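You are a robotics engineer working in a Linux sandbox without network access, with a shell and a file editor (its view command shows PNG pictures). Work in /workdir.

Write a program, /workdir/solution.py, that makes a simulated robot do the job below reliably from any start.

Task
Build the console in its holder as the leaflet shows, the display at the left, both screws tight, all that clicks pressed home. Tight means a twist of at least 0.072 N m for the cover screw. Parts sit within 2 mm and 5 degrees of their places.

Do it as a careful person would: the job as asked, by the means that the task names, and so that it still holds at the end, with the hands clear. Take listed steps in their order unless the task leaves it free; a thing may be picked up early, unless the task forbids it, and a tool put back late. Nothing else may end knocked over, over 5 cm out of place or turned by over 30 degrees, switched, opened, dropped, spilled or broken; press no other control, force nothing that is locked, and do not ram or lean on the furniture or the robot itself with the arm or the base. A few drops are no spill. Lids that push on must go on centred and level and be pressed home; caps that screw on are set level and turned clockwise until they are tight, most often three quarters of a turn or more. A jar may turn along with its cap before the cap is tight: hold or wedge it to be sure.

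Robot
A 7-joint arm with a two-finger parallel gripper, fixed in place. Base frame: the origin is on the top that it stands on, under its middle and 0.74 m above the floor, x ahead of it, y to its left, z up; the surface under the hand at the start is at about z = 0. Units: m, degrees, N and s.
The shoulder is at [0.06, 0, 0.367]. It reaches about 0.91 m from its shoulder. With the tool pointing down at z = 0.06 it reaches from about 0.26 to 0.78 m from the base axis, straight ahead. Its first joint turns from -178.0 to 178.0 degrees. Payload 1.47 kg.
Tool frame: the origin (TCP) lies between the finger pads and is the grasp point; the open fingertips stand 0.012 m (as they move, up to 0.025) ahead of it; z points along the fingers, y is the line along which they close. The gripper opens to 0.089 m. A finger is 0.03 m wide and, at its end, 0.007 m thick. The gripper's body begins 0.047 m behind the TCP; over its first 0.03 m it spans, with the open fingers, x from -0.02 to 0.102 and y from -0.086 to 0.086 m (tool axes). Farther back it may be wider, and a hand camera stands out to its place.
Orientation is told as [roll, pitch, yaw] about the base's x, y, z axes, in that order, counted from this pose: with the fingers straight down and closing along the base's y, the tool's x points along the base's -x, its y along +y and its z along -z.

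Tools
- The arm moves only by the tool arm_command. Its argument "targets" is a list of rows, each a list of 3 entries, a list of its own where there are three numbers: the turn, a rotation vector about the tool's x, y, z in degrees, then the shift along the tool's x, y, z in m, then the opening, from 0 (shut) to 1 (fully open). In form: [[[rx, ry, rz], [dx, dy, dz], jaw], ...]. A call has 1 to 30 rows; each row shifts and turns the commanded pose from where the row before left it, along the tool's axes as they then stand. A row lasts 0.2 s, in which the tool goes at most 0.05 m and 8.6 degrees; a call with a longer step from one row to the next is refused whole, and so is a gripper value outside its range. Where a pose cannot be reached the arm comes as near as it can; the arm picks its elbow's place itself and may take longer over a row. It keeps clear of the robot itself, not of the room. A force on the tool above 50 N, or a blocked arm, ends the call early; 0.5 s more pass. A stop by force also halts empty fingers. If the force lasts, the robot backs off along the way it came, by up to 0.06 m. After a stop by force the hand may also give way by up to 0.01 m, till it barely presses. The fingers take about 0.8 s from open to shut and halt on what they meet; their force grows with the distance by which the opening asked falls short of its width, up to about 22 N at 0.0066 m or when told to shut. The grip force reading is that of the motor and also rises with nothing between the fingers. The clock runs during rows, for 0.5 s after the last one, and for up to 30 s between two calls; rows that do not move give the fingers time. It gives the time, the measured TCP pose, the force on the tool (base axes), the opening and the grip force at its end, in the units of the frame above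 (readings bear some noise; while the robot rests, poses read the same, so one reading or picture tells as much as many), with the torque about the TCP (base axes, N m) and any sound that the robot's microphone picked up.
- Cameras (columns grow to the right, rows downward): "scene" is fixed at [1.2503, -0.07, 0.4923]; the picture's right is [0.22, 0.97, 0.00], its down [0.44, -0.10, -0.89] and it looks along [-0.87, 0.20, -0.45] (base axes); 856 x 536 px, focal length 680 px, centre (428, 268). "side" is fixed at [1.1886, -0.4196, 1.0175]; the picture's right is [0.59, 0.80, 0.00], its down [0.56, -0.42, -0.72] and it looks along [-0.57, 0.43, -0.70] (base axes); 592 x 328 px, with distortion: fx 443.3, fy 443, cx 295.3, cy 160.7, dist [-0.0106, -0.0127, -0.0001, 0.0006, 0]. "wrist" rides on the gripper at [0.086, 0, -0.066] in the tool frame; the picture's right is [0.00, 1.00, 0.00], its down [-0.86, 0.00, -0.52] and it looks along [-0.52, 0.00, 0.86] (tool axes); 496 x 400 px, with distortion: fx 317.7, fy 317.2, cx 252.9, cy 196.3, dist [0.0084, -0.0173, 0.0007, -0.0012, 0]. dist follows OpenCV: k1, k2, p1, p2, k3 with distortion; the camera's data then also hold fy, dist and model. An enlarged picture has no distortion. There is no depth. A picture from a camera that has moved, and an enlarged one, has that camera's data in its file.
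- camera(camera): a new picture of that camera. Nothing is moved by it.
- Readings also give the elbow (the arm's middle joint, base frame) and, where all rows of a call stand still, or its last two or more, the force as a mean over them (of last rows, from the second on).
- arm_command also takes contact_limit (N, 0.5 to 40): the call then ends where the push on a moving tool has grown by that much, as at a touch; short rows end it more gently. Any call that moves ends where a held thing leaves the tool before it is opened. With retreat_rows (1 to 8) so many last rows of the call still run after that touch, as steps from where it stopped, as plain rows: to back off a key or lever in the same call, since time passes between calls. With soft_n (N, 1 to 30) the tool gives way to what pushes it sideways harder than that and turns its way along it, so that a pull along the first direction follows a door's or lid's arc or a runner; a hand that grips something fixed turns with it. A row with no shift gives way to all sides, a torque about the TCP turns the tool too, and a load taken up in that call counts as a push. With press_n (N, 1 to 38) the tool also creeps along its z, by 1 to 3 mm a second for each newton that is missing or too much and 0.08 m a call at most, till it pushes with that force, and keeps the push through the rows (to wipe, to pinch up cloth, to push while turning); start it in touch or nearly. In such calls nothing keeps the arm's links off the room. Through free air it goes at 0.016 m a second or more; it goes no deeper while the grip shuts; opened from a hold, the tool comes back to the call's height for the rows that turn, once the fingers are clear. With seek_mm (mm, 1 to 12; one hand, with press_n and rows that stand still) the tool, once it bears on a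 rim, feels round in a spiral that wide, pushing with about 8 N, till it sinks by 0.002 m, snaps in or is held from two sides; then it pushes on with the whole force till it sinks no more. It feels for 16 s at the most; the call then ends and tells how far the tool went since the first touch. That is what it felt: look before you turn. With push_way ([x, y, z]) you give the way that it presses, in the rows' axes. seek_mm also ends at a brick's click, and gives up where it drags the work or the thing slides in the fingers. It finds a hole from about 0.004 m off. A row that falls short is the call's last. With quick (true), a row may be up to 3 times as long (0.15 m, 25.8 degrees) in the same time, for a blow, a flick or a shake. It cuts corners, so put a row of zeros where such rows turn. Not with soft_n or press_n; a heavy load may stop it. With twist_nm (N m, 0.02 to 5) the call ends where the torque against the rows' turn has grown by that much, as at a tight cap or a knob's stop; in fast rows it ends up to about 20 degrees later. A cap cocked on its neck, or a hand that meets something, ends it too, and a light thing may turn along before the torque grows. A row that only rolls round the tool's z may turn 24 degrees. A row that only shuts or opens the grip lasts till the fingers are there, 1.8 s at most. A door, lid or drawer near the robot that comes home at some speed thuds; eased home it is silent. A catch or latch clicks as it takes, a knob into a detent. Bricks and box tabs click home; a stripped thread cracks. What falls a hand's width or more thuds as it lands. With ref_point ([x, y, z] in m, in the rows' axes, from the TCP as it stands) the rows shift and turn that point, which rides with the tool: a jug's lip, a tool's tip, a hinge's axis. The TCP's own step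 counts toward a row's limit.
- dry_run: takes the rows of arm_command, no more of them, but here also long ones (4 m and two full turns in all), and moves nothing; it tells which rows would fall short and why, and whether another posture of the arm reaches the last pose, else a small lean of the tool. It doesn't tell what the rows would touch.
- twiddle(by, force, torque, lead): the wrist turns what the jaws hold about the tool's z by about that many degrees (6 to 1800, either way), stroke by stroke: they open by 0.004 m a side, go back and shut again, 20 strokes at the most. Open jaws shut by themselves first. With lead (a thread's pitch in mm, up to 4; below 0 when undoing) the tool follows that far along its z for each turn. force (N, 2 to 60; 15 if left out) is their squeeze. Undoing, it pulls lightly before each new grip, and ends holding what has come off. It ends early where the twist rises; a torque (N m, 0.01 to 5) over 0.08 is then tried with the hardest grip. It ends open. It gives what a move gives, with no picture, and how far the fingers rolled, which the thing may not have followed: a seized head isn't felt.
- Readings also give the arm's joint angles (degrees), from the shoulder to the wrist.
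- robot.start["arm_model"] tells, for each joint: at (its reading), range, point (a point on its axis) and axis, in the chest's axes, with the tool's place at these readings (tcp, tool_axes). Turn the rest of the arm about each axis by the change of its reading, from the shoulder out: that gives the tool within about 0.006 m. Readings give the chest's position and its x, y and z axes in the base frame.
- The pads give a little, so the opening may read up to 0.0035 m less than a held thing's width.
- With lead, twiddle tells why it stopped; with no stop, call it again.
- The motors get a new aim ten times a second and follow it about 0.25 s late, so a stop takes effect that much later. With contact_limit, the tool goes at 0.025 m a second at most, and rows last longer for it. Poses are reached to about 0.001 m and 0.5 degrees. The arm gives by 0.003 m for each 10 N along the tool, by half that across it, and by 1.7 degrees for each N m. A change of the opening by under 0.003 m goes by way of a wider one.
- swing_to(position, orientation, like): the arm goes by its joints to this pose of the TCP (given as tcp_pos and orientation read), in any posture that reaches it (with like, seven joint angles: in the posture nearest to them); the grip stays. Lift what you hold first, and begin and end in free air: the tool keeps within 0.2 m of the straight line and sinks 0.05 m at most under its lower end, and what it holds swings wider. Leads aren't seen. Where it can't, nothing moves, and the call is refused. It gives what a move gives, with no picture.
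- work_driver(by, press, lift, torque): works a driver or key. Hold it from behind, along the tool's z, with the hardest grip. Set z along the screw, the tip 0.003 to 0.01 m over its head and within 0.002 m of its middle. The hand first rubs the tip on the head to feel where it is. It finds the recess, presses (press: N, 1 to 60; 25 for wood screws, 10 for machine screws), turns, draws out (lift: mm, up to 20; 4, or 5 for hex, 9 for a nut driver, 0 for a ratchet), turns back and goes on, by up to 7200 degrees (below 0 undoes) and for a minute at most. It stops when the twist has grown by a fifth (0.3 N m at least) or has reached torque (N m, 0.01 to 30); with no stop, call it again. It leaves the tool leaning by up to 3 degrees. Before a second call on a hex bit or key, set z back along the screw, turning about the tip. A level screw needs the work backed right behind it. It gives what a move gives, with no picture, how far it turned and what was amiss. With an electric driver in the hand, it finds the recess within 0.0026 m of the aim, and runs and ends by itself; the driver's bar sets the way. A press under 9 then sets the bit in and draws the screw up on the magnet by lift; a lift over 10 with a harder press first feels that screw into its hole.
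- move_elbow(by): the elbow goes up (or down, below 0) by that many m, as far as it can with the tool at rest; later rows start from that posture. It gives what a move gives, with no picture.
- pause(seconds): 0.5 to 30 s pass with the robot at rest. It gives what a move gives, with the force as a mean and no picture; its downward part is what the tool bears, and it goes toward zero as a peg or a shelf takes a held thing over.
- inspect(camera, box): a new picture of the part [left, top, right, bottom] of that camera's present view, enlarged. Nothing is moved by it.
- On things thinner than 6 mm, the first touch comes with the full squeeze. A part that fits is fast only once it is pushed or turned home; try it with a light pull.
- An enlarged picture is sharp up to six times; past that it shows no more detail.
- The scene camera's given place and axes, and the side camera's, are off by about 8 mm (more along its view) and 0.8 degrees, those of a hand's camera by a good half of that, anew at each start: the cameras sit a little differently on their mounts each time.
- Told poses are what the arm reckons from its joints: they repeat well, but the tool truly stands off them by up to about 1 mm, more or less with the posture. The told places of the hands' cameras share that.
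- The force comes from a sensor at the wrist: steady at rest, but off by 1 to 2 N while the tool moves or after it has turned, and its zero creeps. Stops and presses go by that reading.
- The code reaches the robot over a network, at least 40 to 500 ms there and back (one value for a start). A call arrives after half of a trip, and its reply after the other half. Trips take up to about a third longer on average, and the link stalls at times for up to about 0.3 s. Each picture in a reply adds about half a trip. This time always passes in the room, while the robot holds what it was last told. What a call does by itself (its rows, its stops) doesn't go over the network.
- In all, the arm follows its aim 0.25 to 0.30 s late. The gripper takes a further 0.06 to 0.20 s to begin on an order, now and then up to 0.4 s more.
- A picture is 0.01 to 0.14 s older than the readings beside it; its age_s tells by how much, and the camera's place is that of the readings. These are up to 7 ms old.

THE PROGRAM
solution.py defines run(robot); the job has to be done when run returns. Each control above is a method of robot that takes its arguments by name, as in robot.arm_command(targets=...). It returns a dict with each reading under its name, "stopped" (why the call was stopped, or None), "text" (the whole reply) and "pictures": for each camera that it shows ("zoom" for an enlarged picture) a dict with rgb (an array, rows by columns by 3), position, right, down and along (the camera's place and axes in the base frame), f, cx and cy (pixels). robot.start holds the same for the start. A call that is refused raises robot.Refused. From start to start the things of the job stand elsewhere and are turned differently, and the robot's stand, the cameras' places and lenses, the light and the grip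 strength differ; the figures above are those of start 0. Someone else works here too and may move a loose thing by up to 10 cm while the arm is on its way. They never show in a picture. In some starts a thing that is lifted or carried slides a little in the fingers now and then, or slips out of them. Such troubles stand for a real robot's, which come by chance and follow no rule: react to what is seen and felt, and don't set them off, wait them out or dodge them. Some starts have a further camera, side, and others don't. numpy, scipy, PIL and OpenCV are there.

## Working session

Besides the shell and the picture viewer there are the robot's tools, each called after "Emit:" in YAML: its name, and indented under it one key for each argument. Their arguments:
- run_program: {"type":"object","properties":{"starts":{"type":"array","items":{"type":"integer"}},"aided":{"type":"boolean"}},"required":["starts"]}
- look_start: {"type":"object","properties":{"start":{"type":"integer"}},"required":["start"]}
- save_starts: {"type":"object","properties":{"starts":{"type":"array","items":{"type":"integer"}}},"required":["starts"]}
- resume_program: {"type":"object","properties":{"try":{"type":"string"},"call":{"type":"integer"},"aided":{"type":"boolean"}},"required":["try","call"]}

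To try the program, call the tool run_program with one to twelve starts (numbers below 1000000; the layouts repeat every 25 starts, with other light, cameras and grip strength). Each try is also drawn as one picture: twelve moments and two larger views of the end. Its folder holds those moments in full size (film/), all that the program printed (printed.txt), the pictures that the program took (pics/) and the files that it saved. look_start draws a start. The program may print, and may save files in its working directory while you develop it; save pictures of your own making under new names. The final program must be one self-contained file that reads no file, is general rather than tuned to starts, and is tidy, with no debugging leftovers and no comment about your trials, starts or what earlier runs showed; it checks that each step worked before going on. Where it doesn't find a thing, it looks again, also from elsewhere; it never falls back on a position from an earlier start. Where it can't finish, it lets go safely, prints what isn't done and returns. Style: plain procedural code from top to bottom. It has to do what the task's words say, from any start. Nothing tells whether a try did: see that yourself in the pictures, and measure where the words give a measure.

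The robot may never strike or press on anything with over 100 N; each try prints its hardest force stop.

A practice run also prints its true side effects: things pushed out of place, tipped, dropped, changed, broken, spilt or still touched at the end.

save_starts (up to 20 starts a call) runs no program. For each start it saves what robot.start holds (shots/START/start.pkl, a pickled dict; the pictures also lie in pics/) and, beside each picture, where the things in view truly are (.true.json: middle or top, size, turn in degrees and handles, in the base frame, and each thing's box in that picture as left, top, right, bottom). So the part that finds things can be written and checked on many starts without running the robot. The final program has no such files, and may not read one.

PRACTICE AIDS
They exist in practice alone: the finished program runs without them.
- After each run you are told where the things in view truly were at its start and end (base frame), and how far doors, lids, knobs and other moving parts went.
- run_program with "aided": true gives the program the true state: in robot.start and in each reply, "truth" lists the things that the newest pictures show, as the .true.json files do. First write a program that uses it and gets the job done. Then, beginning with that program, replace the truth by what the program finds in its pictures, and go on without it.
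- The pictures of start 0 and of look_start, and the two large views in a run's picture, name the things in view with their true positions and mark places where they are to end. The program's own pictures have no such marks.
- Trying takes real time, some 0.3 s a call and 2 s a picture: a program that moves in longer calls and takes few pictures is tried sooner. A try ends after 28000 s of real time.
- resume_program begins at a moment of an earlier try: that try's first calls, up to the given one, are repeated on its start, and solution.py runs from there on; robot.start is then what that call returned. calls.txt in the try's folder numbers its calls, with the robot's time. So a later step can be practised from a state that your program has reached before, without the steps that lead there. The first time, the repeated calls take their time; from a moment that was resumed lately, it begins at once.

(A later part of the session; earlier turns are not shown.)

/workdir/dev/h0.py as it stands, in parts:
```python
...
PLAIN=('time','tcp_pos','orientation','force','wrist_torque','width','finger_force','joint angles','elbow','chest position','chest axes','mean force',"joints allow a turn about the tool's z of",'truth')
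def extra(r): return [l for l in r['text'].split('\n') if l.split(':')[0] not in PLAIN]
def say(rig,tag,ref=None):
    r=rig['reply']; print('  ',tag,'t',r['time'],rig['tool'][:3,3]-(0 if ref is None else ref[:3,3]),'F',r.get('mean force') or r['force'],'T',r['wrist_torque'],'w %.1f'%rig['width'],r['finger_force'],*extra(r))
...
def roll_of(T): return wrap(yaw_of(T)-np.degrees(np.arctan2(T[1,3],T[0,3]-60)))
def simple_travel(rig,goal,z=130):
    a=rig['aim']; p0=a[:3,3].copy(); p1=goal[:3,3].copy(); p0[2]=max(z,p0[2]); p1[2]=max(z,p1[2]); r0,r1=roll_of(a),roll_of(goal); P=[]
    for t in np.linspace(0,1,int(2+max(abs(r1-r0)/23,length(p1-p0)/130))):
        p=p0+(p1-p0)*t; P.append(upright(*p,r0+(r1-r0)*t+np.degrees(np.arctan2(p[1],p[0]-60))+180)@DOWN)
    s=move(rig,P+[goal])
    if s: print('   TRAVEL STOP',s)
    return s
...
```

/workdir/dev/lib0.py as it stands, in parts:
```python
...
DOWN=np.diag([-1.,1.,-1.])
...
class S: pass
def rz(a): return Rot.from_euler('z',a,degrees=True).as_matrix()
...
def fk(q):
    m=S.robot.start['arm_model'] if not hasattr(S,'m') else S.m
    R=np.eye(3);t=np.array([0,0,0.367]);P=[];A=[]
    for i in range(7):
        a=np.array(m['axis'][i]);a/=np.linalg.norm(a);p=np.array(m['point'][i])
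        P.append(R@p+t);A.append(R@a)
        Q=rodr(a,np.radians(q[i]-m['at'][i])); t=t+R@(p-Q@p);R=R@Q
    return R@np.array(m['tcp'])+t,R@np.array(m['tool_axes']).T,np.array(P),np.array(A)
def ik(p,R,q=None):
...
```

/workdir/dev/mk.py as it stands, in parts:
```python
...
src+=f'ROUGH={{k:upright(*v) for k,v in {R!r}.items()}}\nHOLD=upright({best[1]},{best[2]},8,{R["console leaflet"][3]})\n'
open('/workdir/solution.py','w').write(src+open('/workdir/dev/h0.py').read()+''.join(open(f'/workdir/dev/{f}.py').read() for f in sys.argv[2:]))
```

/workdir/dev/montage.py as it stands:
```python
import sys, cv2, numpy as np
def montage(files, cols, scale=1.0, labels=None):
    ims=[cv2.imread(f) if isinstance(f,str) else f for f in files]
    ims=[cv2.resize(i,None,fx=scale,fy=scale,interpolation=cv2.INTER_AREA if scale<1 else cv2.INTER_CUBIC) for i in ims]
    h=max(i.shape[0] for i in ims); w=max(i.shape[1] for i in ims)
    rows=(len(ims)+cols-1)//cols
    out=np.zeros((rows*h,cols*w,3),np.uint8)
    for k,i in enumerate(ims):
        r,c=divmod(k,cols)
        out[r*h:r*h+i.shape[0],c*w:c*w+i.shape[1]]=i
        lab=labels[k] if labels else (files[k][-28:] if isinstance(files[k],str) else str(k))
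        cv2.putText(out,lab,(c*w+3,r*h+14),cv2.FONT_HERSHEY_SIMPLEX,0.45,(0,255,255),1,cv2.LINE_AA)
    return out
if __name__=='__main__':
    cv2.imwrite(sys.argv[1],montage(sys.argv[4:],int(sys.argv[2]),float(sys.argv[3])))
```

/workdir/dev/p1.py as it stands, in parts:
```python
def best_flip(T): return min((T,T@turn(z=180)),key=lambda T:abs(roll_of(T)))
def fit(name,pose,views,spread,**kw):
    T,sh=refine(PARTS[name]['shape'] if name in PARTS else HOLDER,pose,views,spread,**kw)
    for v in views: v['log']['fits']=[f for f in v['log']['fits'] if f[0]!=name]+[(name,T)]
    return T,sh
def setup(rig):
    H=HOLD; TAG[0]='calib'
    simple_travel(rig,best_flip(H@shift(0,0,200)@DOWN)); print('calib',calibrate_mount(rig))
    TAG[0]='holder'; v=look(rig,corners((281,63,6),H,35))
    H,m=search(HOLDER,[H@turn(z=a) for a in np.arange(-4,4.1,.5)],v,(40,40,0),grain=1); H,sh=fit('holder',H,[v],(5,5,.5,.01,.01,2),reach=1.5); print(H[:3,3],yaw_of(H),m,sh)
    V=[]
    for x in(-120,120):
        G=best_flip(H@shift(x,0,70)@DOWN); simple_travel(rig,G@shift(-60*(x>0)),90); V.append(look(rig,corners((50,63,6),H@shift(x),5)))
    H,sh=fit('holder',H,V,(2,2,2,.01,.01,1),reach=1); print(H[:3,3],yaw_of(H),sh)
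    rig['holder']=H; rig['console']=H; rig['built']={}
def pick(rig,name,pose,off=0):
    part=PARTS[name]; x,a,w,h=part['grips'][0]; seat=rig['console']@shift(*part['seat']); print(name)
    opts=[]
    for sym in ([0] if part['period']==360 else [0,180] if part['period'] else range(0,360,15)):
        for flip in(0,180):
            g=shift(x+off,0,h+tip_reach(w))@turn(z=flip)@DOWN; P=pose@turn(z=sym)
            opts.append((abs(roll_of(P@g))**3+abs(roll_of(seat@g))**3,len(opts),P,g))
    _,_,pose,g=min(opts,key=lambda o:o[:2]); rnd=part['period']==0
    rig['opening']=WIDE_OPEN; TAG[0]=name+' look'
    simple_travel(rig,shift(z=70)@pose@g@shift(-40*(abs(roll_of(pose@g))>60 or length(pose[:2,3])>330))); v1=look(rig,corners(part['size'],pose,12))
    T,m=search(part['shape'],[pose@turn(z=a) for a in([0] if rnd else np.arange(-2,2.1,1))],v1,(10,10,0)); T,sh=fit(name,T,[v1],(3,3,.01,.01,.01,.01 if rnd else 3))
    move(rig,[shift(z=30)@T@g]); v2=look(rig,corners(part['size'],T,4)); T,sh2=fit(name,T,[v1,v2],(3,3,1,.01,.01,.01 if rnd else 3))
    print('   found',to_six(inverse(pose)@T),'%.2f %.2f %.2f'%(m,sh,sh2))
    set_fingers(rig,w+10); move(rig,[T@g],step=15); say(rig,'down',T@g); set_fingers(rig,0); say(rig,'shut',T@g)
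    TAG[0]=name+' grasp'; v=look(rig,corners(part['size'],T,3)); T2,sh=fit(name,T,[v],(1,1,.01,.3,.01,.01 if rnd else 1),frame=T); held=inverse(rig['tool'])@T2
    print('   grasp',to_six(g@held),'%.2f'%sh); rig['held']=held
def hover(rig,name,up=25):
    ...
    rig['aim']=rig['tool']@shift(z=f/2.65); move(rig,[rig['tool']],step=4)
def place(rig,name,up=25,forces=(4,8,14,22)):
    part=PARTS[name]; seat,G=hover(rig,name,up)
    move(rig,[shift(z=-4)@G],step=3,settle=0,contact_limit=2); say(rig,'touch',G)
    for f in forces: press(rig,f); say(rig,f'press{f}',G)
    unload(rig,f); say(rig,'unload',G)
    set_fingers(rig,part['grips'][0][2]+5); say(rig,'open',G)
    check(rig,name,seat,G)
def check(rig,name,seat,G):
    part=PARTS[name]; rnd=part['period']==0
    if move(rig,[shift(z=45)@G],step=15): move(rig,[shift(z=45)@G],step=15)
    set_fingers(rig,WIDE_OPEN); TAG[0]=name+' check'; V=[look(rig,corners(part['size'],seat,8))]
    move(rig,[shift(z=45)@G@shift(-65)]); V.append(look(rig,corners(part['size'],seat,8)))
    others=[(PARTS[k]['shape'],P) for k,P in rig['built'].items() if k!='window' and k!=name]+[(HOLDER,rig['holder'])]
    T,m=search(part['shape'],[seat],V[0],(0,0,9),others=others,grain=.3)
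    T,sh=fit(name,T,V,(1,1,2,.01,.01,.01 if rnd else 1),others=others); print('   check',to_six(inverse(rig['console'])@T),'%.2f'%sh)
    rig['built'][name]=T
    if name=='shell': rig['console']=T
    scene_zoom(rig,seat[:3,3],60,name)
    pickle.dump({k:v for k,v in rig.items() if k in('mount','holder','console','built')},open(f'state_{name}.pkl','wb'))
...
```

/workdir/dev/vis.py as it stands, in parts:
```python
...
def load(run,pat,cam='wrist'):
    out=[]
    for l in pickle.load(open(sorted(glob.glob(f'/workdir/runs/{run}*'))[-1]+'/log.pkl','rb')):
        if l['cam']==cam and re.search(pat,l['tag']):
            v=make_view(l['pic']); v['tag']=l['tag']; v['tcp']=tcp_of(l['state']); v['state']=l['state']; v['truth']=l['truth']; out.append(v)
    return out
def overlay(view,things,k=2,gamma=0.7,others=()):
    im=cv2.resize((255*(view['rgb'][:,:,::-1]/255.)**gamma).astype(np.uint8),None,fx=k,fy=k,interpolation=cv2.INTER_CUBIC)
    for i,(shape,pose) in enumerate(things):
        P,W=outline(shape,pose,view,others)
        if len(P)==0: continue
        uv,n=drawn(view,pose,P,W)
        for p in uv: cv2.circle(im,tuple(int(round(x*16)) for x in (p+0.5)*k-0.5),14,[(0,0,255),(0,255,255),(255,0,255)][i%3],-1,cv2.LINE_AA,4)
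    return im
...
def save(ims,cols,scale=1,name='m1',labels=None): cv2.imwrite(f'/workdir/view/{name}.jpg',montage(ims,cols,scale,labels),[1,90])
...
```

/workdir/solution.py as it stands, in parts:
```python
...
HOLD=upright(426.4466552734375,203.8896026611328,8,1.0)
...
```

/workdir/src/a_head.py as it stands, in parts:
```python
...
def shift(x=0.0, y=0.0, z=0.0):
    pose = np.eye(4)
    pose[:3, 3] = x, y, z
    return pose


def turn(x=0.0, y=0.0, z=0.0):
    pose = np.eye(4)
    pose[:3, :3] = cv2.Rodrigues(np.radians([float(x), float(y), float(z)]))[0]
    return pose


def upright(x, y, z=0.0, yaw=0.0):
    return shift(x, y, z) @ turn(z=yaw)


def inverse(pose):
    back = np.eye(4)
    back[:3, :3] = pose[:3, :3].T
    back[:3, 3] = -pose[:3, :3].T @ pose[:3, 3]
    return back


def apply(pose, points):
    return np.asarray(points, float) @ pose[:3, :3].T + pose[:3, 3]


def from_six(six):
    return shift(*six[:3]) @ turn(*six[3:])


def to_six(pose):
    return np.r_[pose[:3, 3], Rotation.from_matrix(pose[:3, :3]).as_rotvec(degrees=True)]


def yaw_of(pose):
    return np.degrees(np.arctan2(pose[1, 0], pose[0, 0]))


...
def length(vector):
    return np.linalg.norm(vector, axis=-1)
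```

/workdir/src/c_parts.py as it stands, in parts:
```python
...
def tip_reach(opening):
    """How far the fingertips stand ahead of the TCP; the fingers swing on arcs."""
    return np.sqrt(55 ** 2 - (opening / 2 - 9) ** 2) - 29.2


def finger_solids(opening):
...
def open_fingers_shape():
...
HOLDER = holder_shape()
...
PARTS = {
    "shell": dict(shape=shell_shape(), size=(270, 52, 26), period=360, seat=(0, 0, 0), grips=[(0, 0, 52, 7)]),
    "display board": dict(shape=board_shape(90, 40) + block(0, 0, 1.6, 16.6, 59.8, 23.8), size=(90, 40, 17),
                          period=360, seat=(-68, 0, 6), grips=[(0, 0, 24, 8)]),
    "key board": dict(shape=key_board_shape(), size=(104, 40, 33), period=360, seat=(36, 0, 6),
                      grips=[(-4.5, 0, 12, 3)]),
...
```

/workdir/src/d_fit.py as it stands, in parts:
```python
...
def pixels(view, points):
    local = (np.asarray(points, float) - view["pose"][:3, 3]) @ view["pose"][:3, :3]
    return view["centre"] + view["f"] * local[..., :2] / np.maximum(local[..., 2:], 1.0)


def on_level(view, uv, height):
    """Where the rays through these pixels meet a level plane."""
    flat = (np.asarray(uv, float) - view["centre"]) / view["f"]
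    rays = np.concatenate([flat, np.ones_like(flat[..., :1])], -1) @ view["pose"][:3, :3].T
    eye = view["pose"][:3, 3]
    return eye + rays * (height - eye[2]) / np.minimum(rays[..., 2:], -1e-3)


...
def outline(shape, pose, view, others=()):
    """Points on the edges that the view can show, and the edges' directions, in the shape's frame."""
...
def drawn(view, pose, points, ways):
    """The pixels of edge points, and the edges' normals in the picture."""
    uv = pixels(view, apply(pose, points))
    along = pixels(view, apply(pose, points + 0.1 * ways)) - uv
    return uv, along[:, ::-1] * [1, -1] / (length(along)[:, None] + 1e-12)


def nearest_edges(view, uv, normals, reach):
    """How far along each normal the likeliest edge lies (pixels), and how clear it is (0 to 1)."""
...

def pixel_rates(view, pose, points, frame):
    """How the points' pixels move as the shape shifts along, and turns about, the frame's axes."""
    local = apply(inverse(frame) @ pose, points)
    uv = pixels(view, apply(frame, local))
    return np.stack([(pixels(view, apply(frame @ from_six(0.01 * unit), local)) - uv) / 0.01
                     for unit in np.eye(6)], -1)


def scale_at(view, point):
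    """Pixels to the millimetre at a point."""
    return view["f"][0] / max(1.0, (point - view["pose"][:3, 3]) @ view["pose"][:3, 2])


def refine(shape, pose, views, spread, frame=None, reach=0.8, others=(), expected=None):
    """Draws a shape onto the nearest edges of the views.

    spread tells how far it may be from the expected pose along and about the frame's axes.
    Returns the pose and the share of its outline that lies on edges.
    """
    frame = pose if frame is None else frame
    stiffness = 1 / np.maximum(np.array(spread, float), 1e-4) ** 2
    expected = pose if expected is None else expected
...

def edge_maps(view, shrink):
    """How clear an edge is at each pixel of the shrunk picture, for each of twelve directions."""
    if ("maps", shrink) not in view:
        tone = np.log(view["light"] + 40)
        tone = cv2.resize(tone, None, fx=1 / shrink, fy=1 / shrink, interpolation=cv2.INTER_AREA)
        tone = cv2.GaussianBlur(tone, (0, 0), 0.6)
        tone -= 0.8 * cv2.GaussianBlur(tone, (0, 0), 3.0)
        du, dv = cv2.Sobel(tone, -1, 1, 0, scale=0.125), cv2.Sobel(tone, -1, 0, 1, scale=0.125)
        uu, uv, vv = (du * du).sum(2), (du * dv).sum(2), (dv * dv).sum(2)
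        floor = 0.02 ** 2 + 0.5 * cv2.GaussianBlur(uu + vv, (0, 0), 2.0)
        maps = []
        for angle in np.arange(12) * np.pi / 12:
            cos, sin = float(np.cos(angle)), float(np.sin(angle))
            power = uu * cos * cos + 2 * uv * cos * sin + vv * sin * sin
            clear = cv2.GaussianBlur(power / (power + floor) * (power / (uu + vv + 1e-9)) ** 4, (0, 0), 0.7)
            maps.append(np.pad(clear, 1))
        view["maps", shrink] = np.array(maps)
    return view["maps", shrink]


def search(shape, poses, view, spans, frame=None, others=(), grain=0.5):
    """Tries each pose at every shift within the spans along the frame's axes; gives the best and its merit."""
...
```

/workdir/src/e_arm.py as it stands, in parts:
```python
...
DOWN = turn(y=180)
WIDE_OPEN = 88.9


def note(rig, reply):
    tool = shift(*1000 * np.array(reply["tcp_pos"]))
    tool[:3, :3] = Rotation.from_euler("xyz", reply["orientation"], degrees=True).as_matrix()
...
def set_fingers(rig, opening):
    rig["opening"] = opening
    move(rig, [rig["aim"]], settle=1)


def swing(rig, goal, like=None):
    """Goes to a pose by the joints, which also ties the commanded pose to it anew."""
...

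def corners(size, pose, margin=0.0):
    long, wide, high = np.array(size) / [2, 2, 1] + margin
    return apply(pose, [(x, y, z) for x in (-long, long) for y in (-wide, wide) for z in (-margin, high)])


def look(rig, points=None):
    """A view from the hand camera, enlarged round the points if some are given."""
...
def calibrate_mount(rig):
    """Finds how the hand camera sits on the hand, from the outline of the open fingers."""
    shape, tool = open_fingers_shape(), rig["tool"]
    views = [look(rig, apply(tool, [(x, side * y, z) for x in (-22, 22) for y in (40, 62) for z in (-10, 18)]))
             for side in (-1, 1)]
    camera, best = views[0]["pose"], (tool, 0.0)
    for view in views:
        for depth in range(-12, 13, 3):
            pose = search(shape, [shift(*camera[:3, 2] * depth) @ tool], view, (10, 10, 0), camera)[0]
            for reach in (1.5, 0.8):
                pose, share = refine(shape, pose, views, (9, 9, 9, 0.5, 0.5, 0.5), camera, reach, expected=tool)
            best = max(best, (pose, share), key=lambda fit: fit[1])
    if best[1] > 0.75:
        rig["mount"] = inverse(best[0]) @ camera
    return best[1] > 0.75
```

```bash
cd /workdir && cat > dev/v2.py <<'EOF'
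import sys,pickle,glob,re,time
sys.path.insert(0,'/workdir/dev')
exec(open('/workdir/dev/vis.py').read())
for f in sorted(glob.glob('/workdir/src/*.py')): exec(open(f).read())
def logof(run,pat='.'):
    out=[]
    for i,l in enumerate(pickle.load(open(sorted(glob.glob(f'/workdir/runs/{run}')or glob.glob(f'/workdir/runs/{run}*'))[-1]+'/log.pkl','rb'))):
        if re.search(pat,f"{i}:{l['tag']}"):
            rgb=cv2.imdecode(l['png'],1); out.append(dict(l,i=i,rgb=rgb,light=rgb.astype(np.float32),hiders=[(finger_solids(l['width']),l['tool'])] if 'mount' in l else []))
    return out
def shape_of(n): return n if not isinstance(n,str) else PARTS[n]['shape'] if n in PARTS else HOLDER
if __name__=='__main__' and sys.argv[0].endswith('v2.py'):
    V=logof(sys.argv[1],sys.argv[2]); a=sys.argv[3:]+[None]*3; cols=int(a[0] or 4); sc=float(a[1] or 1)
    ims=[overlay(v,[] if a[2] else [(shape_of(n),T) for n,T in v['fits']],max(1,int(sc)),.7) for v in V]
    if any('mount' in v for v in V): ims=[i if 'mount' in v else cv2.resize(i[:,96:760],(496*max(1,int(sc)),400*max(1,int(sc))),interpolation=cv2.INTER_AREA) for i,v in zip(ims,V)]
    save(ims,cols,min(sc,1),labels=[f"{v['i']}:{v['tag']}" for v in V]); print(len(V))
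EOF
python dev/v2.py 008 'holder|shell' 4 1
```

```text
10
```

View /workdir/view/m1.jpg

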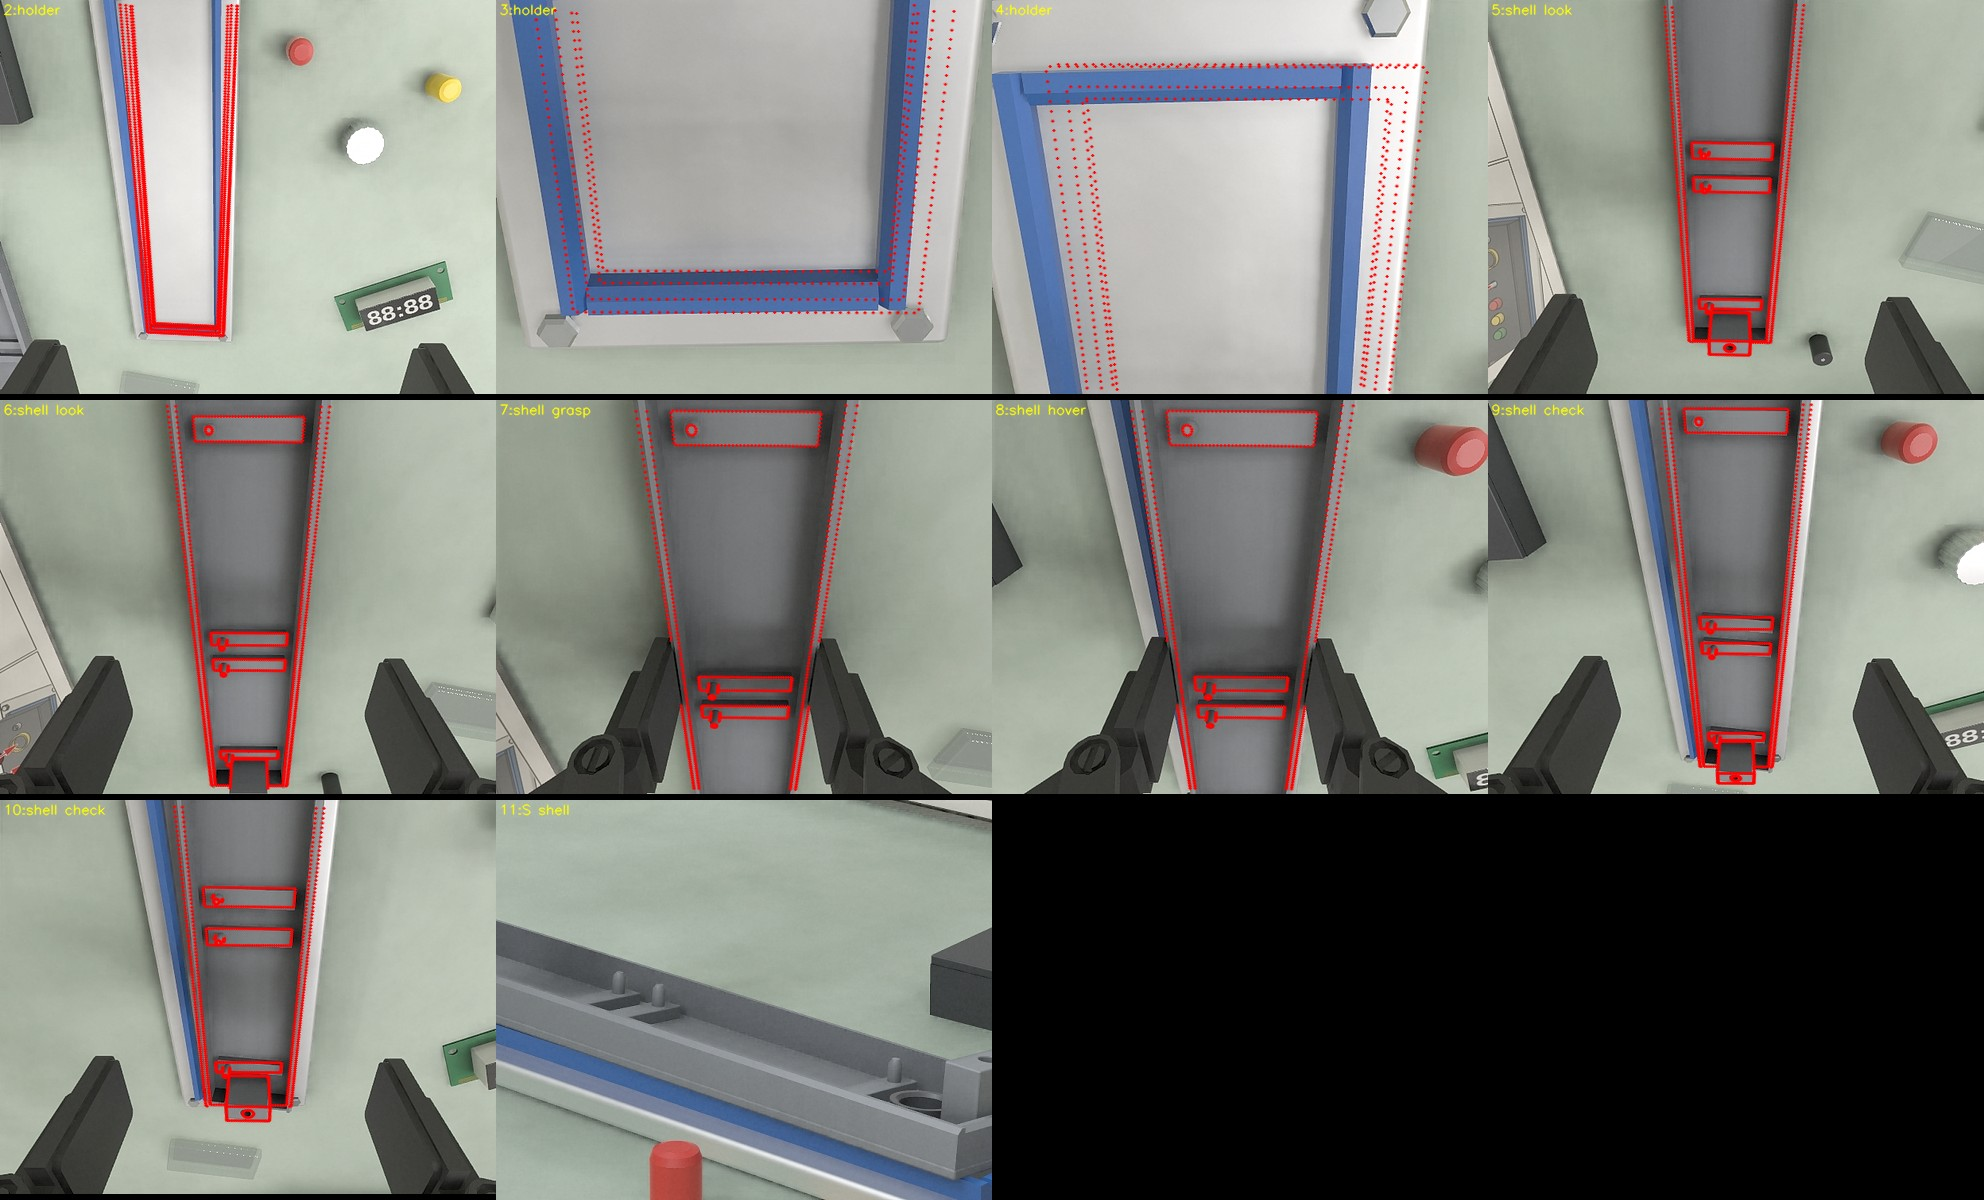

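```bash
cd /workdir && cut -c1-150 runs/007_start8/printed.txt | tail -9; cut -c1-150 runs/007_start3/printed.txt | tail -9; cat > dev/t8.py <<'EOF'
import pickle
exec(open('/workdir/dev/lib0.py').read())
np.set_printoptions(precision=3,suppress=True,linewidth=170)
S.m=pickle.load(open('/workdir/shots/8/start.pkl','rb'))['arm_model']
for p,yaw in (([.4467,.0917,.034],45),([.4744,-.1201,.034],-45),([.3,0,.05],0),([.65,0,.05],0)):
    q=ik(np.array(p),rz(yaw+180)@DOWN); c,Q,P,A=fk(q)
    J=np.r_[np.cross(A,c-[0,0,.025]-P).T,A.T]
    for K in([1500,1500,1000,1000,1000,800,800],):
        C=J@np.diag(1/np.array(K,float))@J.T
        print(q,'free give per 10N',C[:3,2]*1e4,np.degrees(C[3:,2])*10,'stuck N/mm',np.linalg.solve(C[:3,:3],[0,0,1e-3]))
EOF
python dev/t8.py
```

```text
still 54.3 [ 0.1  0.  -0.2] [0.0, 0.1, 0.1] [0.01, 0.08, 0.0] None []
down 56.0 [  0.6   0.  -19.3] [0.2, 0.2, 0.1] None None []
down2 57.5 [  0.1  -0.1 -21.8] [0.0, 0.2, 0.2] [0.0, 0.16, 0.15] None []
down2 59.0 [  0.2   0.  -23.9] [0.1, 0.1, -0.1] [0.07, 0.12, -0.13] None []
down2 60.5 [  0.4  -0.3 -25.5] [0.2, -0.2, 1.0] [-0.1, -0.08, 1.06] None []
down2 61.9 [  0.4  -0.4 -25.6] [-1.7, -0.5, 5.5] [-1.79, -0.48, 5.65] None []
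down2 63.4 [  0.5  -0.5 -25.6] [-3.8, -0.9, 10.8] [-3.78, -0.84, 10.89] None []
down2 64.9 [  0.6  -0.6 -25.7] [-5.8, -1.5, 16.2] [-5.65, -1.43, 16.23] None []
up 66.2 [ 0.2 -0.2 -0.3] [0.1, -0.2, 0.1] None None []
still 52.2 [ 0.2 -0.1  0. ] [-0.1, 0.0, -0.2] [-0.08, -0.05, -0.18] None []
down 53.8 [  0.   -0.2 -19.8] [0.0, 0.1, 0.1] None None []
down2 55.2 [  0.    0.2 -22.2] [0.0, 0.1, 0.2] [-0.09, 0.01, 0.11] None []
down2 56.7 [  0.    0.  -24.1] [-0.2, 0.1, 0.1] [-0.16, 0.05, 0.07] None []
down2 58.2 [  0.   -0.1 -26.2] [-0.1, -0.1, 0.3] [-0.18, -0.03, 0.23] None []
down2 59.6 [  0.2   0.1 -26.3] [-1.8, 0.7, 5.0] [-1.8, 0.74, 4.88] None []
down2 61.1 [  0.3   0.2 -26.4] [-4.0, 1.4, 10.2] [-3.96, 1.26, 9.9] None []
down2 62.5 [  0.4   0.3 -26.4] [-6.2, 1.9, 15.4] [-6.12, 1.9, 15.2] None []
up 63.8 [0.1 0.6 0.5] [-0.3, 0.1, -0.4] None None []
[ 13.325  27.431   0.    141.85    0.018  10.723 -31.69 ] free give per 10N [2.421 0.573 1.591] [ 0.076 -0.321  0.   ] stuck N/mm [-10.773  -2.554  23.602]
[-16.182  30.536   0.    134.872   0.013  14.597  28.808] free give per 10N [ 2.567 -0.745  1.876] [-0.099 -0.341  0.   ] stuck N/mm [-9.943  2.882 20.077]
[ -0.055  11.472   0.    172.399  -0.064  -3.867   0.01 ] free give per 10N [ 1.611 -0.001  0.626] [-0.    -0.221  0.   ] stuck N/mm [-18.612   0.     63.898]
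[-0.017 47.003  0.    97.021  0.002 35.981 -0.015] free give per 10N [ 3.314 -0.     3.548] [-0.    -0.475  0.   ] stuck N/mm [-8.187  0.    10.465]
```

```bash
cd /workdir && python - <<'EOF'
s=open('src/d_fit.py').read()
old=s[s.index('def refine('):s.index('def edge_maps')]
new='''def edge_gaps(view, pose, points, ways, reach):
    """For edge points: their normals in the picture, the gaps to the nearest edges, weights, and which are met."""
    uv, normals = drawn(view, pose, points, ways)
    scale = scale_at(view, apply(pose, points.mean(0)))
    width = max(1.6, 0.16 * scale, reach * scale)
    gaps, clear = nearest_edges(view, uv, normals, width)
    weights = clear * np.maximum(0, 1 - (gaps / (1.1 * width)) ** 2) ** 2 / (0.8 + 0.06 * scale) ** 2
    return normals, gaps, weights, (np.abs(gaps) < max(0.9, 0.14 * scale)) * np.minimum(1, 1.6 * clear)


def refine(shape, pose, views, spread, frame=None, reach=0.8, others=(), expected=None):
    """Draws a shape onto the nearest edges of the views.

    spread tells how far it may be from the expected pose along and about the frame's axes.
    Returns the pose and the share of its outline that lies on edges.
    """
    frame = pose if frame is None else frame
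    stiffness = 1 / np.maximum(np.array(spread, float), 1e-4) ** 2
    expected = pose if expected is None else expected
    share, seen = 0.0, []
    for index, narrowing in enumerate((1, 1, 0.7, 0.5, 0.35, 0.25, 0.2, 0.2)):
        if index in (0, 3):
            seen = [(view, *outline(shape, pose, view, others)) for view in views]
            seen = [entry for entry in seen if len(entry[1]) >= 8]
            if not seen:
                return pose, 0.0
        matrix = np.diag(stiffness)
        pull = -stiffness * to_six(inverse(frame) @ pose @ inverse(expected) @ frame)
        hits = []
        for view, points, ways in seen:
            normals, gaps, weights, met = edge_gaps(view, pose, points, ways, reach * narrowing)
            rates = gap_rates(view, pose, points, normals, frame)
            matrix += rates.T @ (rates * weights[:, None])
            pull += rates.T @ (gaps * weights)
            hits.append(met)
        pose = frame @ from_six(np.linalg.solve(matrix, pull)) @ inverse(frame) @ pose
        share = np.concatenate(hits).mean()
    return pose, share


'''
s=s.replace(old,new)
old=s[s.index('def pixel_rates'):s.index('def scale_at')]
s=s.replace(old,'''def gap_rates(view, pose, points, normals, frame):
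    """How far the points move along their normals as the shape shifts along, and turns about, the frame's axes."""
    local = apply(inverse(frame) @ pose, points)
    uv = pixels(view, apply(frame, local))
    moved = [pixels(view, apply(frame @ from_six(0.01 * unit), local)) for unit in np.eye(6)]
    return np.sum((moved - uv) * normals, -1).T / 0.01


''')
open('src/d_fit.py','w').write(s)
s=open('src/e_arm.py').read()
s=s.replace('''        rig["mount"] = inverse(best[0]) @ camera
    return best[1] > 0.75
''','''        rig["mount"] = inverse(best[0]) @ camera
    return views if best[1] > 0.75 else []


def polish_mount(rig, finger_views, holder_views, holder):
    """Fits the camera's mount and the holder's pose together; gives that pose and how well it fits."""
    fingers, hits = open_fingers_shape(), [0.0]
    for reach in (1.5, 1.5, 1.0, 1.0, 0.7, 0.5, 0.4, 0.3):
        matrix, pull, hits = np.diag([1.0] * 9 + [1e8, 1e8, 1.0]), np.zeros(12), []
        for index, view in enumerate(holder_views + 3 * finger_views):
            of_holder = index < len(holder_views)
            shape, pose = (HOLDER, holder) if of_holder else (fingers, view["tool"])
            view["pose"] = view["tool"] @ rig["mount"]
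            points, ways = outline(shape, pose, view, hiders=of_holder)
            normals, gaps, weights, met = edge_gaps(view, pose, points, ways, reach)
            rates = np.c_[-gap_rates(view, pose, points, normals, view["pose"]),
                          gap_rates(view, pose, points, normals, holder) * of_holder]
            matrix += rates.T @ (rates * weights[:, None])
            pull += rates.T @ (gaps * weights)
            hits.append(met.mean())
        change = np.linalg.solve(matrix, pull)
        rig["mount"], holder = rig["mount"] @ from_six(change[:6]), holder @ from_six(change[6:])
    return holder, min(hits)
''').replace('''            points, ways = outline(shape, pose, view, hiders=of_holder)''','''            points, ways = outline(shape, pose, view)''').replace('''    views = [look(rig, apply(tool, [(x, side * y, z) for x in (-22, 22) for y in (40, 62) for z in (-10, 18)]))
             for side in (-1, 1)]''','''    views = [dict(look(rig, corners((44, 22, 28), tool @ shift(0, y, -10))), hiders=[]) for y in (-51, 51)]''')
s=s.replace('''def corners(size''','''def give(rig):
    """How far the arm yields to each newton that pushes the tool upward: a shift and a turn, in base axes."""
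    model, link, yields = rig["robot"].start["arm_model"], shift(z=SHOULDER[2]), np.zeros(6)
    for joint, reading in enumerate(rig["reply"]["joint angles"]):
        point, axis = 1000 * np.array(model["point"][joint]), np.array(model["axis"][joint])
        direction = link[:3, :3] @ axis
        lever = np.cross(direction, rig["tool"][:3, 3] - apply(link, point))
        yields += np.r_[lever, np.degrees(direction)] * lever[2] / JOINT_STIFFNESS[joint]
        link = link @ shift(*point) @ turn(*axis * (reading - model["at"][joint])) @ shift(*-point)
    return yields + [0, 0, WRIST_GIVE, 0, 0, 0]


def force(rig):
    return np.array(rig["reply"].get("mean force") or rig["reply"]["force"])


def touch(rig, goal, limit=2.0):
    """Goes down to the goal slowly, and stops where the tool meets something."""
    rig["tare"] = force(rig)
    stopped = move(rig, [goal], step=3.0, settle=0, contact_limit=limit)
    rig["aim"] = shift(z=rig["aim"][2, 3] - goal[2, 3]) @ goal
    return stopped


def push(rig, wanted, lowest):
    """Pushes straight down, in small steps, till the force or the lowest height is reached or something clicks.

    The arm yields outward as well as upward, so each step leans against that. The load is taken off
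    again at the end. Gives the height that was reached, and whether it clicked.
    """
    spot, yields, clicked = rig["aim"].copy(), give(rig), False
    for _ in range(20):
        load = force(rig) - rig["tare"]
        spot[2, 3] = rig["tool"][2, 3]
        clicked = clicked or "click" in rig["reply"]["text"]
        if load[2] > wanted - 1 or spot[2, 3] < lowest:
            break
        spot[:2, 3] += 0.3 * load[:2]
        lead = -yields * (max(load[2], 0) + min(4, wanted - load[2]) * np.array([0.5, 0.5, 1, 0.5, 0.5, 0.5]))
        aim = shift(*spot[:3, 3]) @ from_six(lead) @ shift(*-spot[:3, 3]) @ spot
        if move(rig, [aim], settle=1):
            break
    move(rig, [spot], step=4.0, settle=1)
    return spot[2, 3], clicked


def corners(size''').replace('WIDE_OPEN = 88.9\n','''WIDE_OPEN = 88.9
SHOULDER = np.array([60.0, 0.0, 367.0])
JOINT_STIFFNESS = 1000 * np.array([1500, 1500, 1000, 1000, 1000, 800, 800])
WRIST_GIVE = 0.3
''')
open('src/e_arm.py','w').write(s)
s=open('dev/p1.py').read()
old=s[s.index('def setup'):s.index('def pick')]
s=s.replace(old,'''def blue_frame(view):
    c=view['light']; m=((c[...,2]>1.4*c[...,0]+10)&(c[...,2]>1.2*c[...,1])).astype(np.uint8); n,lab=cv2.connectedComponents(cv2.dilate(m,np.ones((3,3))))
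    best=(1e9,None)
    for i in range(1,n):
        P=on_level(view,np.argwhere((lab==i)&(m>0))[:,::-1],11)[:,:2].astype(np.float32); (x,y),(a,b),an=cv2.minAreaRect(P); e=abs(max(a,b)-285)+abs(min(a,b)-68)
        if e<best[0]: best=e,upright(x,y,8,an+90*(b>a))
    return best
def setup(rig):
    H=HOLD; TAG[0]='calib'
    simple_travel(rig,best_flip(H@shift(0,0,300)@DOWN)@shift(70)); F=calibrate_mount(rig); M0=rig['mount']
    TAG[0]='holder'; v=look(rig); e,H=blue_frame(v)
    if H[:3,0]@HOLD[:3,0]<0: H=H@turn(z=180)
    H,sh=fit('holder',H,[v],(5,5,.5,.01,.01,2),reach=1.5); print(len(F),e,H[:3,3],yaw_of(H),sh)
    V=[]
    for x,a,back in((-130,0,0),(130,0,50),(130,70,0),(-130,70,40)):
        G=best_flip(H@shift(x,0,70)@DOWN); G=G@turn(z=a*np.sign(roll_of(G))); simple_travel(rig,G@shift(-back),90); V.append(look(rig,corners((30,63,6),H@shift(x),5)))
    H,sh=polish_mount(rig,F,V+[v],H); print(H[:3,3],yaw_of(H),sh,to_six(inverse(M0)@rig['mount']))
    for v in V: v['log'].update(pose=v['pose'],fits=[('holder',H)])
    rig['holder']=H; rig['console']=H; rig['built']={}
    rig['opening']=18; G=best_flip(H@shift(0,0,tip_reach(18))@DOWN); simple_travel(rig,shift(z=10)@G,60); touch(rig,shift(z=-3)@G); say(rig,'floor',G)
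    LOUD[0]=G; push(rig,20,0); LOUD[0]=None
LOUD=[None]
_move=move
def move(rig,goals,*a,**k):
    s=_move(rig,goals,*a,**k)
    if LOUD[0] is not None: print('      ',rig['tool'][:3,3]-LOUD[0][:3,3],force(rig),'%.1f'%rig['width'],*extra(rig['reply']))
    return s
''')
old=s[s.index('def place'):s.index('def check')]
s=s.replace(old,'''def place(rig,name,up=25,f=14):
    part=PARTS[name]; seat,G=hover(rig,name,up)
    touch(rig,shift(z=-4)@G); say(rig,'touch',G)
    LOUD[0]=G; push(rig,f,G[2,3]-3); LOUD[0]=None
    set_fingers(rig,part['grips'][0][2]+5)
    check(rig,name,seat,G)
''')
s=s.replace("simple_travel(rig,shift(z=70)@pose@g@shift(-40*(abs(roll_of(pose@g))>60 or length(pose[:2,3])>330))); v1","simple_travel(rig,shift(z=60)@pose@g@shift(-60*(abs(roll_of(pose@g))>60 or length(pose[:2,3])>350))); swing(rig,rig['aim']); v1")
s=s.replace("set_fingers(rig,w+10); move(rig,[T@g],step=15); say(rig,'down',T@g); set_fingers(rig,0); say(rig,'shut',T@g)","o=max(w+10,24); set_fingers(rig,o); move(rig,[shift(z=3)@T@g],step=15); touch(rig,shift(z=-h-4)@T@g); print('   table',rig['tool'][2,3]-tip_reach(rig['width'])-1.6*('board' in name)); move(rig,[T@g]); move(rig,[T@g]); set_fingers(rig,0); say(rig,'shut',T@g)")
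open('dev/p1.py','w').write(s)
s=open('dev/h0.py').read()
s=s.replace("return [l for l in r['text']","return [l[:60] if 'as much as was asked' in l else l for l in r['text']")
open('dev/h0.py','w').write(s)
EOF
python dev/mk.py 12 p1 >/dev/null
```

```text
(no output)
```

Emit:
run_program:
  starts: [12]
  aided: true

```text
start 12: the program ran to its end; ended at 304 s after 233 calls; force stops 0; side effects: none; picture: runs/009_start12/film.png
truly, at the start (base frame, m): console shell middle [0.265, 0.412, 0.013], turned 1.0 degrees; display board middle [0.313, 0.076, 0.008], turned -65.0 degrees; key board middle [-0.031, 0.256, 0.017], turned -104.0 degrees; console cover middle [0.586, 0.377, 0.013], turned 3.0 degrees; green button middle [0.668, 0.206, 0.011], turned -65.0 degrees; yellow button middle [0.477, 0.085, 0.011], turned -32.0 degrees; red button middle [0.494, 0.173, 0.011], turned -150.0 degrees; cover screw middle [0.525, 0.137, 0.009], turned 84.0 degrees; cover screw middle [0.616, 0.148, 0.009], turned -4.0 degrees; beeper middle [0.12, 0.35, 0.008], turned 32.0 degrees; display window middle [0.199, 0.277, 0.005], turned -102.0 degrees; speed knob middle [0.442, 0.127, 0.008], turned -131.0 degrees; safety tag middle [0.61, 0.215, 0.012], turned -148.0 degrees; console leaflet middle [0.349, 0.61, 0.133], turned 1.0 degrees
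truly, at the end (base frame, m): console shell middle [0.42, 0.25, 0.021], turned 0.0 degrees; display board middle [0.353, 0.25, 0.023], turned 0.0 degrees; key board middle [-0.031, 0.256, 0.017], turned -104.0 degrees; console cover middle [0.42, 0.251, 0.03], turned 0.0 degrees; green button middle [0.422, 0.25, 0.022], turned -91.0 degrees; yellow button middle [0.443, 0.25, 0.022], turned -45.0 degrees; red button middle [0.462, 0.25, 0.022], turned -172.0 degrees; cover screw middle [0.525, 0.137, 0.009], turned 84.0 degrees; cover screw middle [0.616, 0.148, 0.009], turned -4.0 degrees; display window middle [0.199, 0.277, 0.005], turned -102.0 degrees; speed knob middle [0.442, 0.127, 0.008], turned -131.0 degrees; safety tag middle [0.61, 0.215, 0.012], turned -148.0 degrees; console leaflet middle [0.349, 0.61, 0.133], turned 1.0 degrees; cross screwdriver middle [0.702, 0.472, 0.015], turned -173.0 degrees
.39] [1.6 0.3 2.1] 12.8 heard: snap
       [ 1.09 -0.82 -3.39] [ 2.8 -0.3  0.7] 12.8
   check [102.35   0.38  -1.28   0.     0.     0.  ] 0.79
green button
   found [ 0.15 -0.08 -0.75 -0.    0.    0.  ] 0.47 0.98 0.70
   table 0.29316982378239587
   shut t 199.6 [-0.27 -0.09 -0.42] F [0.22, 0.03, -0.1] T [0.01, 0.02, 0.0] w 14.1 27.3
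   grasp [ 0.24  0.06  0.42  0.13  0.   -0.1 ] 0.95
   hover [-0.    0.02 -0.    0.02  0.09 -0.  ] 0.90 free [-0.15  0.02 -0.17  0.02  0.02 -0.  ] 0.91
   target [ 0.25 -0.18 -0.   -0.    0.    0.01] 0.44
   touch t 206.5 [ 0.07  0.14 -3.9 ] F [0.2, -0.3, 0.1] T [0.05, 0.04, 0.0] w 14.1 27.5
       [ 0.07  0.14 -3.9 ] [ 0.1 -0.2 -0.1] 14.1
   check [ 1.4  -0.2  20.76  0.   -0.    0.09] 0.31
yellow button
   found [-0.36  0.04 -1.1   0.   -0.   -0.  ] 0.52 0.94 0.95
   table -0.020829381938511915
   shut t 229.7 [ 0.36 -0.06 -0.67] F [0.07, 0.05, 0.04] T [-0.02, 0.0, 0.0] w 14.1 28.3
   grasp [-0.35  0.06  0.66  0.09 -0.1   0.1 ] 0.92
   hover [ 0.02  0.03  0.    0.06 -0.05 -0.  ] 0.91 free [0.16 0.03 0.16 0.06 0.01 0.  ] 0.91
   target [ 0.21 -0.03 -0.   -0.    0.    0.03] 0.44
   touch t 236.2 [ 0.39  0.17 -3.76] F [0.0, 0.1, 0.3] T [-0.01, 0.01, 0.0] w 14.1 27.8
       [ 0.19  0.07 -3.66] [-0.1 -0.1  0. ] 14.1
   check [21.83  0.1  14.7   0.   -0.    0.1 ] 0.31
red button
   found [ 0.01  0.07 -0.87  0.    0.    0.  ] 0.52 0.99 0.88
   table -0.020829381938511915
   shut t 258.4 [-0.39  0.03 -0.59] F [0.06, 0.15, -0.11] T [-0.02, 0.0, 0.0] w 14.1 27.8
   grasp [ 0.18  0.03  0.59 -0.02  0.   -0.1 ] 0.98
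   hover [-0.04  0.02 -0.    0.02  0.16 -0.  ] 0.87 free [-0.21  0.03 -0.19  0.04  0.1  -0.  ] 0.89
   target [-0.48 -0.18  0.   -0.   -0.    0.04] 0.43
   touch t 264.6 [-0.17  0.35 -3.83] F [0.2, -0.2, 0.1] T [0.03, 0.04, 0.0] w 14.1 27.9
       [-0.27  0.25 -3.73] [ 0.1 -0.1  0.1] 14.1
   check [42.53 -0.03 25.67 -0.   -0.    0.11] 0.29
cover
   found [-0.07  0.45 -0.98  0.   -0.02  0.16] 0.50 0.89 0.96
   table 0.04246212122683346
   shut t 287.2 [-0.5   0.06 -0.04] F [-0.04, -0.11, 0.16] T [0.03, -0.05, -0.01] w 59.2 27.7
   grasp [ 0.41  0.03  0.04  0.26 -0.03 -0.02] 0.93
   hover [ 0.14  0.01  0.   -0.14 -0.24 -0.01] 0.98 free [ 0.16  0.01  0.03 -0.15 -0.23 -0.01] 0.98
   touch t 296.3 [ 0.36  0.11 -3.6 ] F [0.0, -0.1, 0.1] T [0.03, 0.07, -0.02] w 58.8 27.7 stopped in row 14: the force on the tool changed by as much 
       [ 0.36  0.11 -3.5 ] [-0.12 -0.09  0.  ] 58.8
   check [ 0.82  0.42  4.35  0.   -0.01  0.11] 0.97
```

```bash
cd /workdir && cut -c1-200 runs/009_start12/printed.txt | head -72; python dev/v2.py 009 'key board|S beeper|S disp|board check' 4 1
```

```text
2 6.629264831542969 [420.63 250.65   8.06] -0.14916322212264815 0.8610017
[420.35 250.16   7.67] -0.06005066460126706 0.67582965 [-0.47 -0.05  0.02 -0.03  0.16 -0.12]
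   floor t 28.0 [ 0.45 -0.46  0.23] F [0.2, 0.1, 0.5] T [-0.02, 0.02, 0.0] w 17.6 0.2 stopped in row 5: the force on the tool changed by as much a
       [ 0.35 -0.46  0.23] [-0.2  0.   4.1] 17.6
       [ 0.45 -0.36  0.23] [-0.7 -0.3  8.3] 17.6
       [ 0.35 -0.46  0.23] [-1.2 -0.3 12. ] 17.6
       [ 0.35 -0.36  0.13] [-0.5 -1.3 15.8] 17.6
       [ 0.45 -0.26  0.13] [-0.9  0.  18.8] 18.1
       [ 0.45 -0.36  0.13] [-0.9  0.2 18.9] 18.1
       [-0.95 -1.36  0.43] [0.3 0.  0.3] 17.6
shell
   found [ 0.02  0.06 -0.78 -0.   -0.03 -0.44] 0.41 0.87 0.94
   table -0.13012492548476828
   shut t 51.2 [-0.4   0.24  0.58] F [-0.03, -0.18, 0.74] T [-0.07, -0.13, -0.01] w 52.1 27.5
   grasp [-0.17  0.05 -0.56  0.07  0.07 -0.08] 0.94
   hover [-0.01 -0.01  0.02 -0.04 -0.09  0.03] 0.97 free [ 0.06 -0.01  0.31 -0.04 -0.07  0.03] 0.97
   touch t 58.8 [0.05 0.06 4.18] F [0.1, -0.1, -0.8] T [0.01, 0.02, 0.0] w 52.1 26.9 stopped in row 7: the force on the tool changed by as much a
       [-1.05 -0.44  2.28] [ 0.   0.3 -0.8] 52.1
       [-1.15 -0.44 -0.22] [ 0.   0.3 -1. ] 52.1
       [-0.35  0.06 -0.52] [-1.8 -1.   4.2] 52.1
       [-0.35 -0.04 -0.52] [-1.4 -0.4  8. ] 52.1
       [-0.35  0.06 -0.62] [-0.6 -1.1 11.1] 52.1
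       [-0.45  0.06 -0.62] [ 0.2 -0.5 10.8] 52.1
       [-0.35  0.06 -0.72] [-0.9  0.7 13.1] 52.1
       [-1.15 -0.44 -0.72] [0.5 0.6 0.6] 52.1
   check [-0.29  0.1   3.85  0.   -0.    0.07] 0.72
display board
   found [-0.47  0.13 -1.95  0.    0.   -0.15] 0.55 0.78 0.96
   table -0.41507144165116694
   shut t 89.5 [-0.22 -0.08  0.04] F [0.06, -0.06, 0.13] T [0.0, 0.02, 0.01] w 23.9 27.7
   grasp [ 0.35  0.17 -0.03  0.15  0.   -0.09] 0.87
   hover [-0.11 -0.09 -0.    0.03  0.14  0.09] 0.99 free [-0.16 -0.09 -0.07  0.03  0.16  0.1 ] 0.97
   target [ 0.15 -0.03 -0.    0.    0.   -0.02] 0.78
   touch t 97.9 [ 0.12 -0.44 -4.07] F [0.1, -0.2, -0.3] T [0.03, 0.02, 0.01] w 23.9 27.8
       [ 0.12 -0.54 -3.97] [ 0.1 -0.1 -0.3] 23.9
   check [-67.88  -0.39   1.78  -0.    -0.    -0.09] 0.93
key board
   found [-0.86  0.58 -1.8   0.   -0.   -0.34] 0.52 0.76 0.45
   table 11.579170618061488
   shut t 126.5 [-0.08 -0.35 18.58] F [0.02, 0.15, -0.04] T [0.01, 0.01, 0.0] w 0.0 22.1
   grasp [  0.03  -0.1  -18.56  -0.11  -0.3   -0.24] 0.17
   hover [ 0.18 -0.37  0.   -0.07 -0.18 -0.09] 0.45 free [ 0.22 -0.36  0.29 -0.05  0.01 -0.1 ] 0.45
   target [ 0.46  0.23  0.    0.   -0.   -0.06] 0.93
   touch t 140.7 [ 0.3   0.2  -3.54] F [-0.2, 0.1, 0.0] T [-0.02, -0.02, 0.0] w 0.0 21.4
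       [ 0.1   0.2  -3.44] [0.2 0.1 0.3] 0.0
   check [36.71  0.01 14.34  0.   -0.    0.07] 0.29
beeper
   found [ 0.64  0.01 -0.29  0.    0.    0.  ] 0.45 0.97 0.97
   table -0.2208293819385112
   shut t 164.8 [-0.03 -0.13  0.04] F [0.13, 0.03, 0.04] T [0.01, 0.04, -0.01] w 12.8 27.3
   grasp [ 0.19  0.04 -0.04  0.03  0.   -0.1 ] 0.92
   hover [-0.07  0.03 -0.    0.04  0.35 -0.  ] 0.82 free [-0.84  0.01 -0.92 -0.02  0.12 -0.  ] 0.89
   target [-0.22  0.17  0.    0.    0.    0.  ] 0.57
   touch t 174.0 [0.39 0.28 2.21] F [0.1, -0.2, 0.5] T [0.01, 0.02, 0.0] w 12.8 27.9 stopped in row 11: the force on the tool changed by as much 
       [0.79 0.38 1.91] [-0.9 -0.4  5.1] 12.8
       [ 0.29 -1.12 -2.19] [2.6 0.8 0.5] 12.8
       [ 1.19 -0.92 -3.39] [1.6 0.3 2.1] 12.8 heard: snap
       [ 1.09 -0.82 -3.39] [ 2.8 -0.3  0.7] 12.8
   check [102.35   0.38  -1.28   0.     0.     0.  ] 0.79
green button
   found [ 0.15 -0.08 -0.75 -0.    0.    0.  ] 0.47 0.98 0.70
   table 0.29316982378239587
   shut t 199.6 [-0.27 -0.09 -0.42] F [0.22, 0.03, -0.1] T [0.01, 0.02, 0.0] w 14.1 27.3
   grasp [ 0.24  0.06  0.42  0.13  0.   -0.1 ] 0.95
   hover [-0.    0.02 -0.    0.02  0.09 -0.  ] 0.90 free [-0.15  0.02 -0.17  0.02  0.02 -0.  ] 0.91
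   target [ 0.25 -0.18 -0.   -0.    0.    0.01] 0.44
   touch t 206.5 [ 0.07  0.14 -3.9 ] F [0.2, -0.3, 0.1] T [0.05, 0.04, 0.0] w 14.1 27.5
       [ 0.07  0.14 -3.9 ] [ 0.1 -0.2 -0.1] 14.1
   check [ 1.4  -0.2  20.76  0.   -0.    0.09] 0.31
yellow button
   found [-0.36  0.04 -1.1   0.   -0.   -0.  ] 0.52 0.94 0.95
   table -0.020829381938511915
11
```

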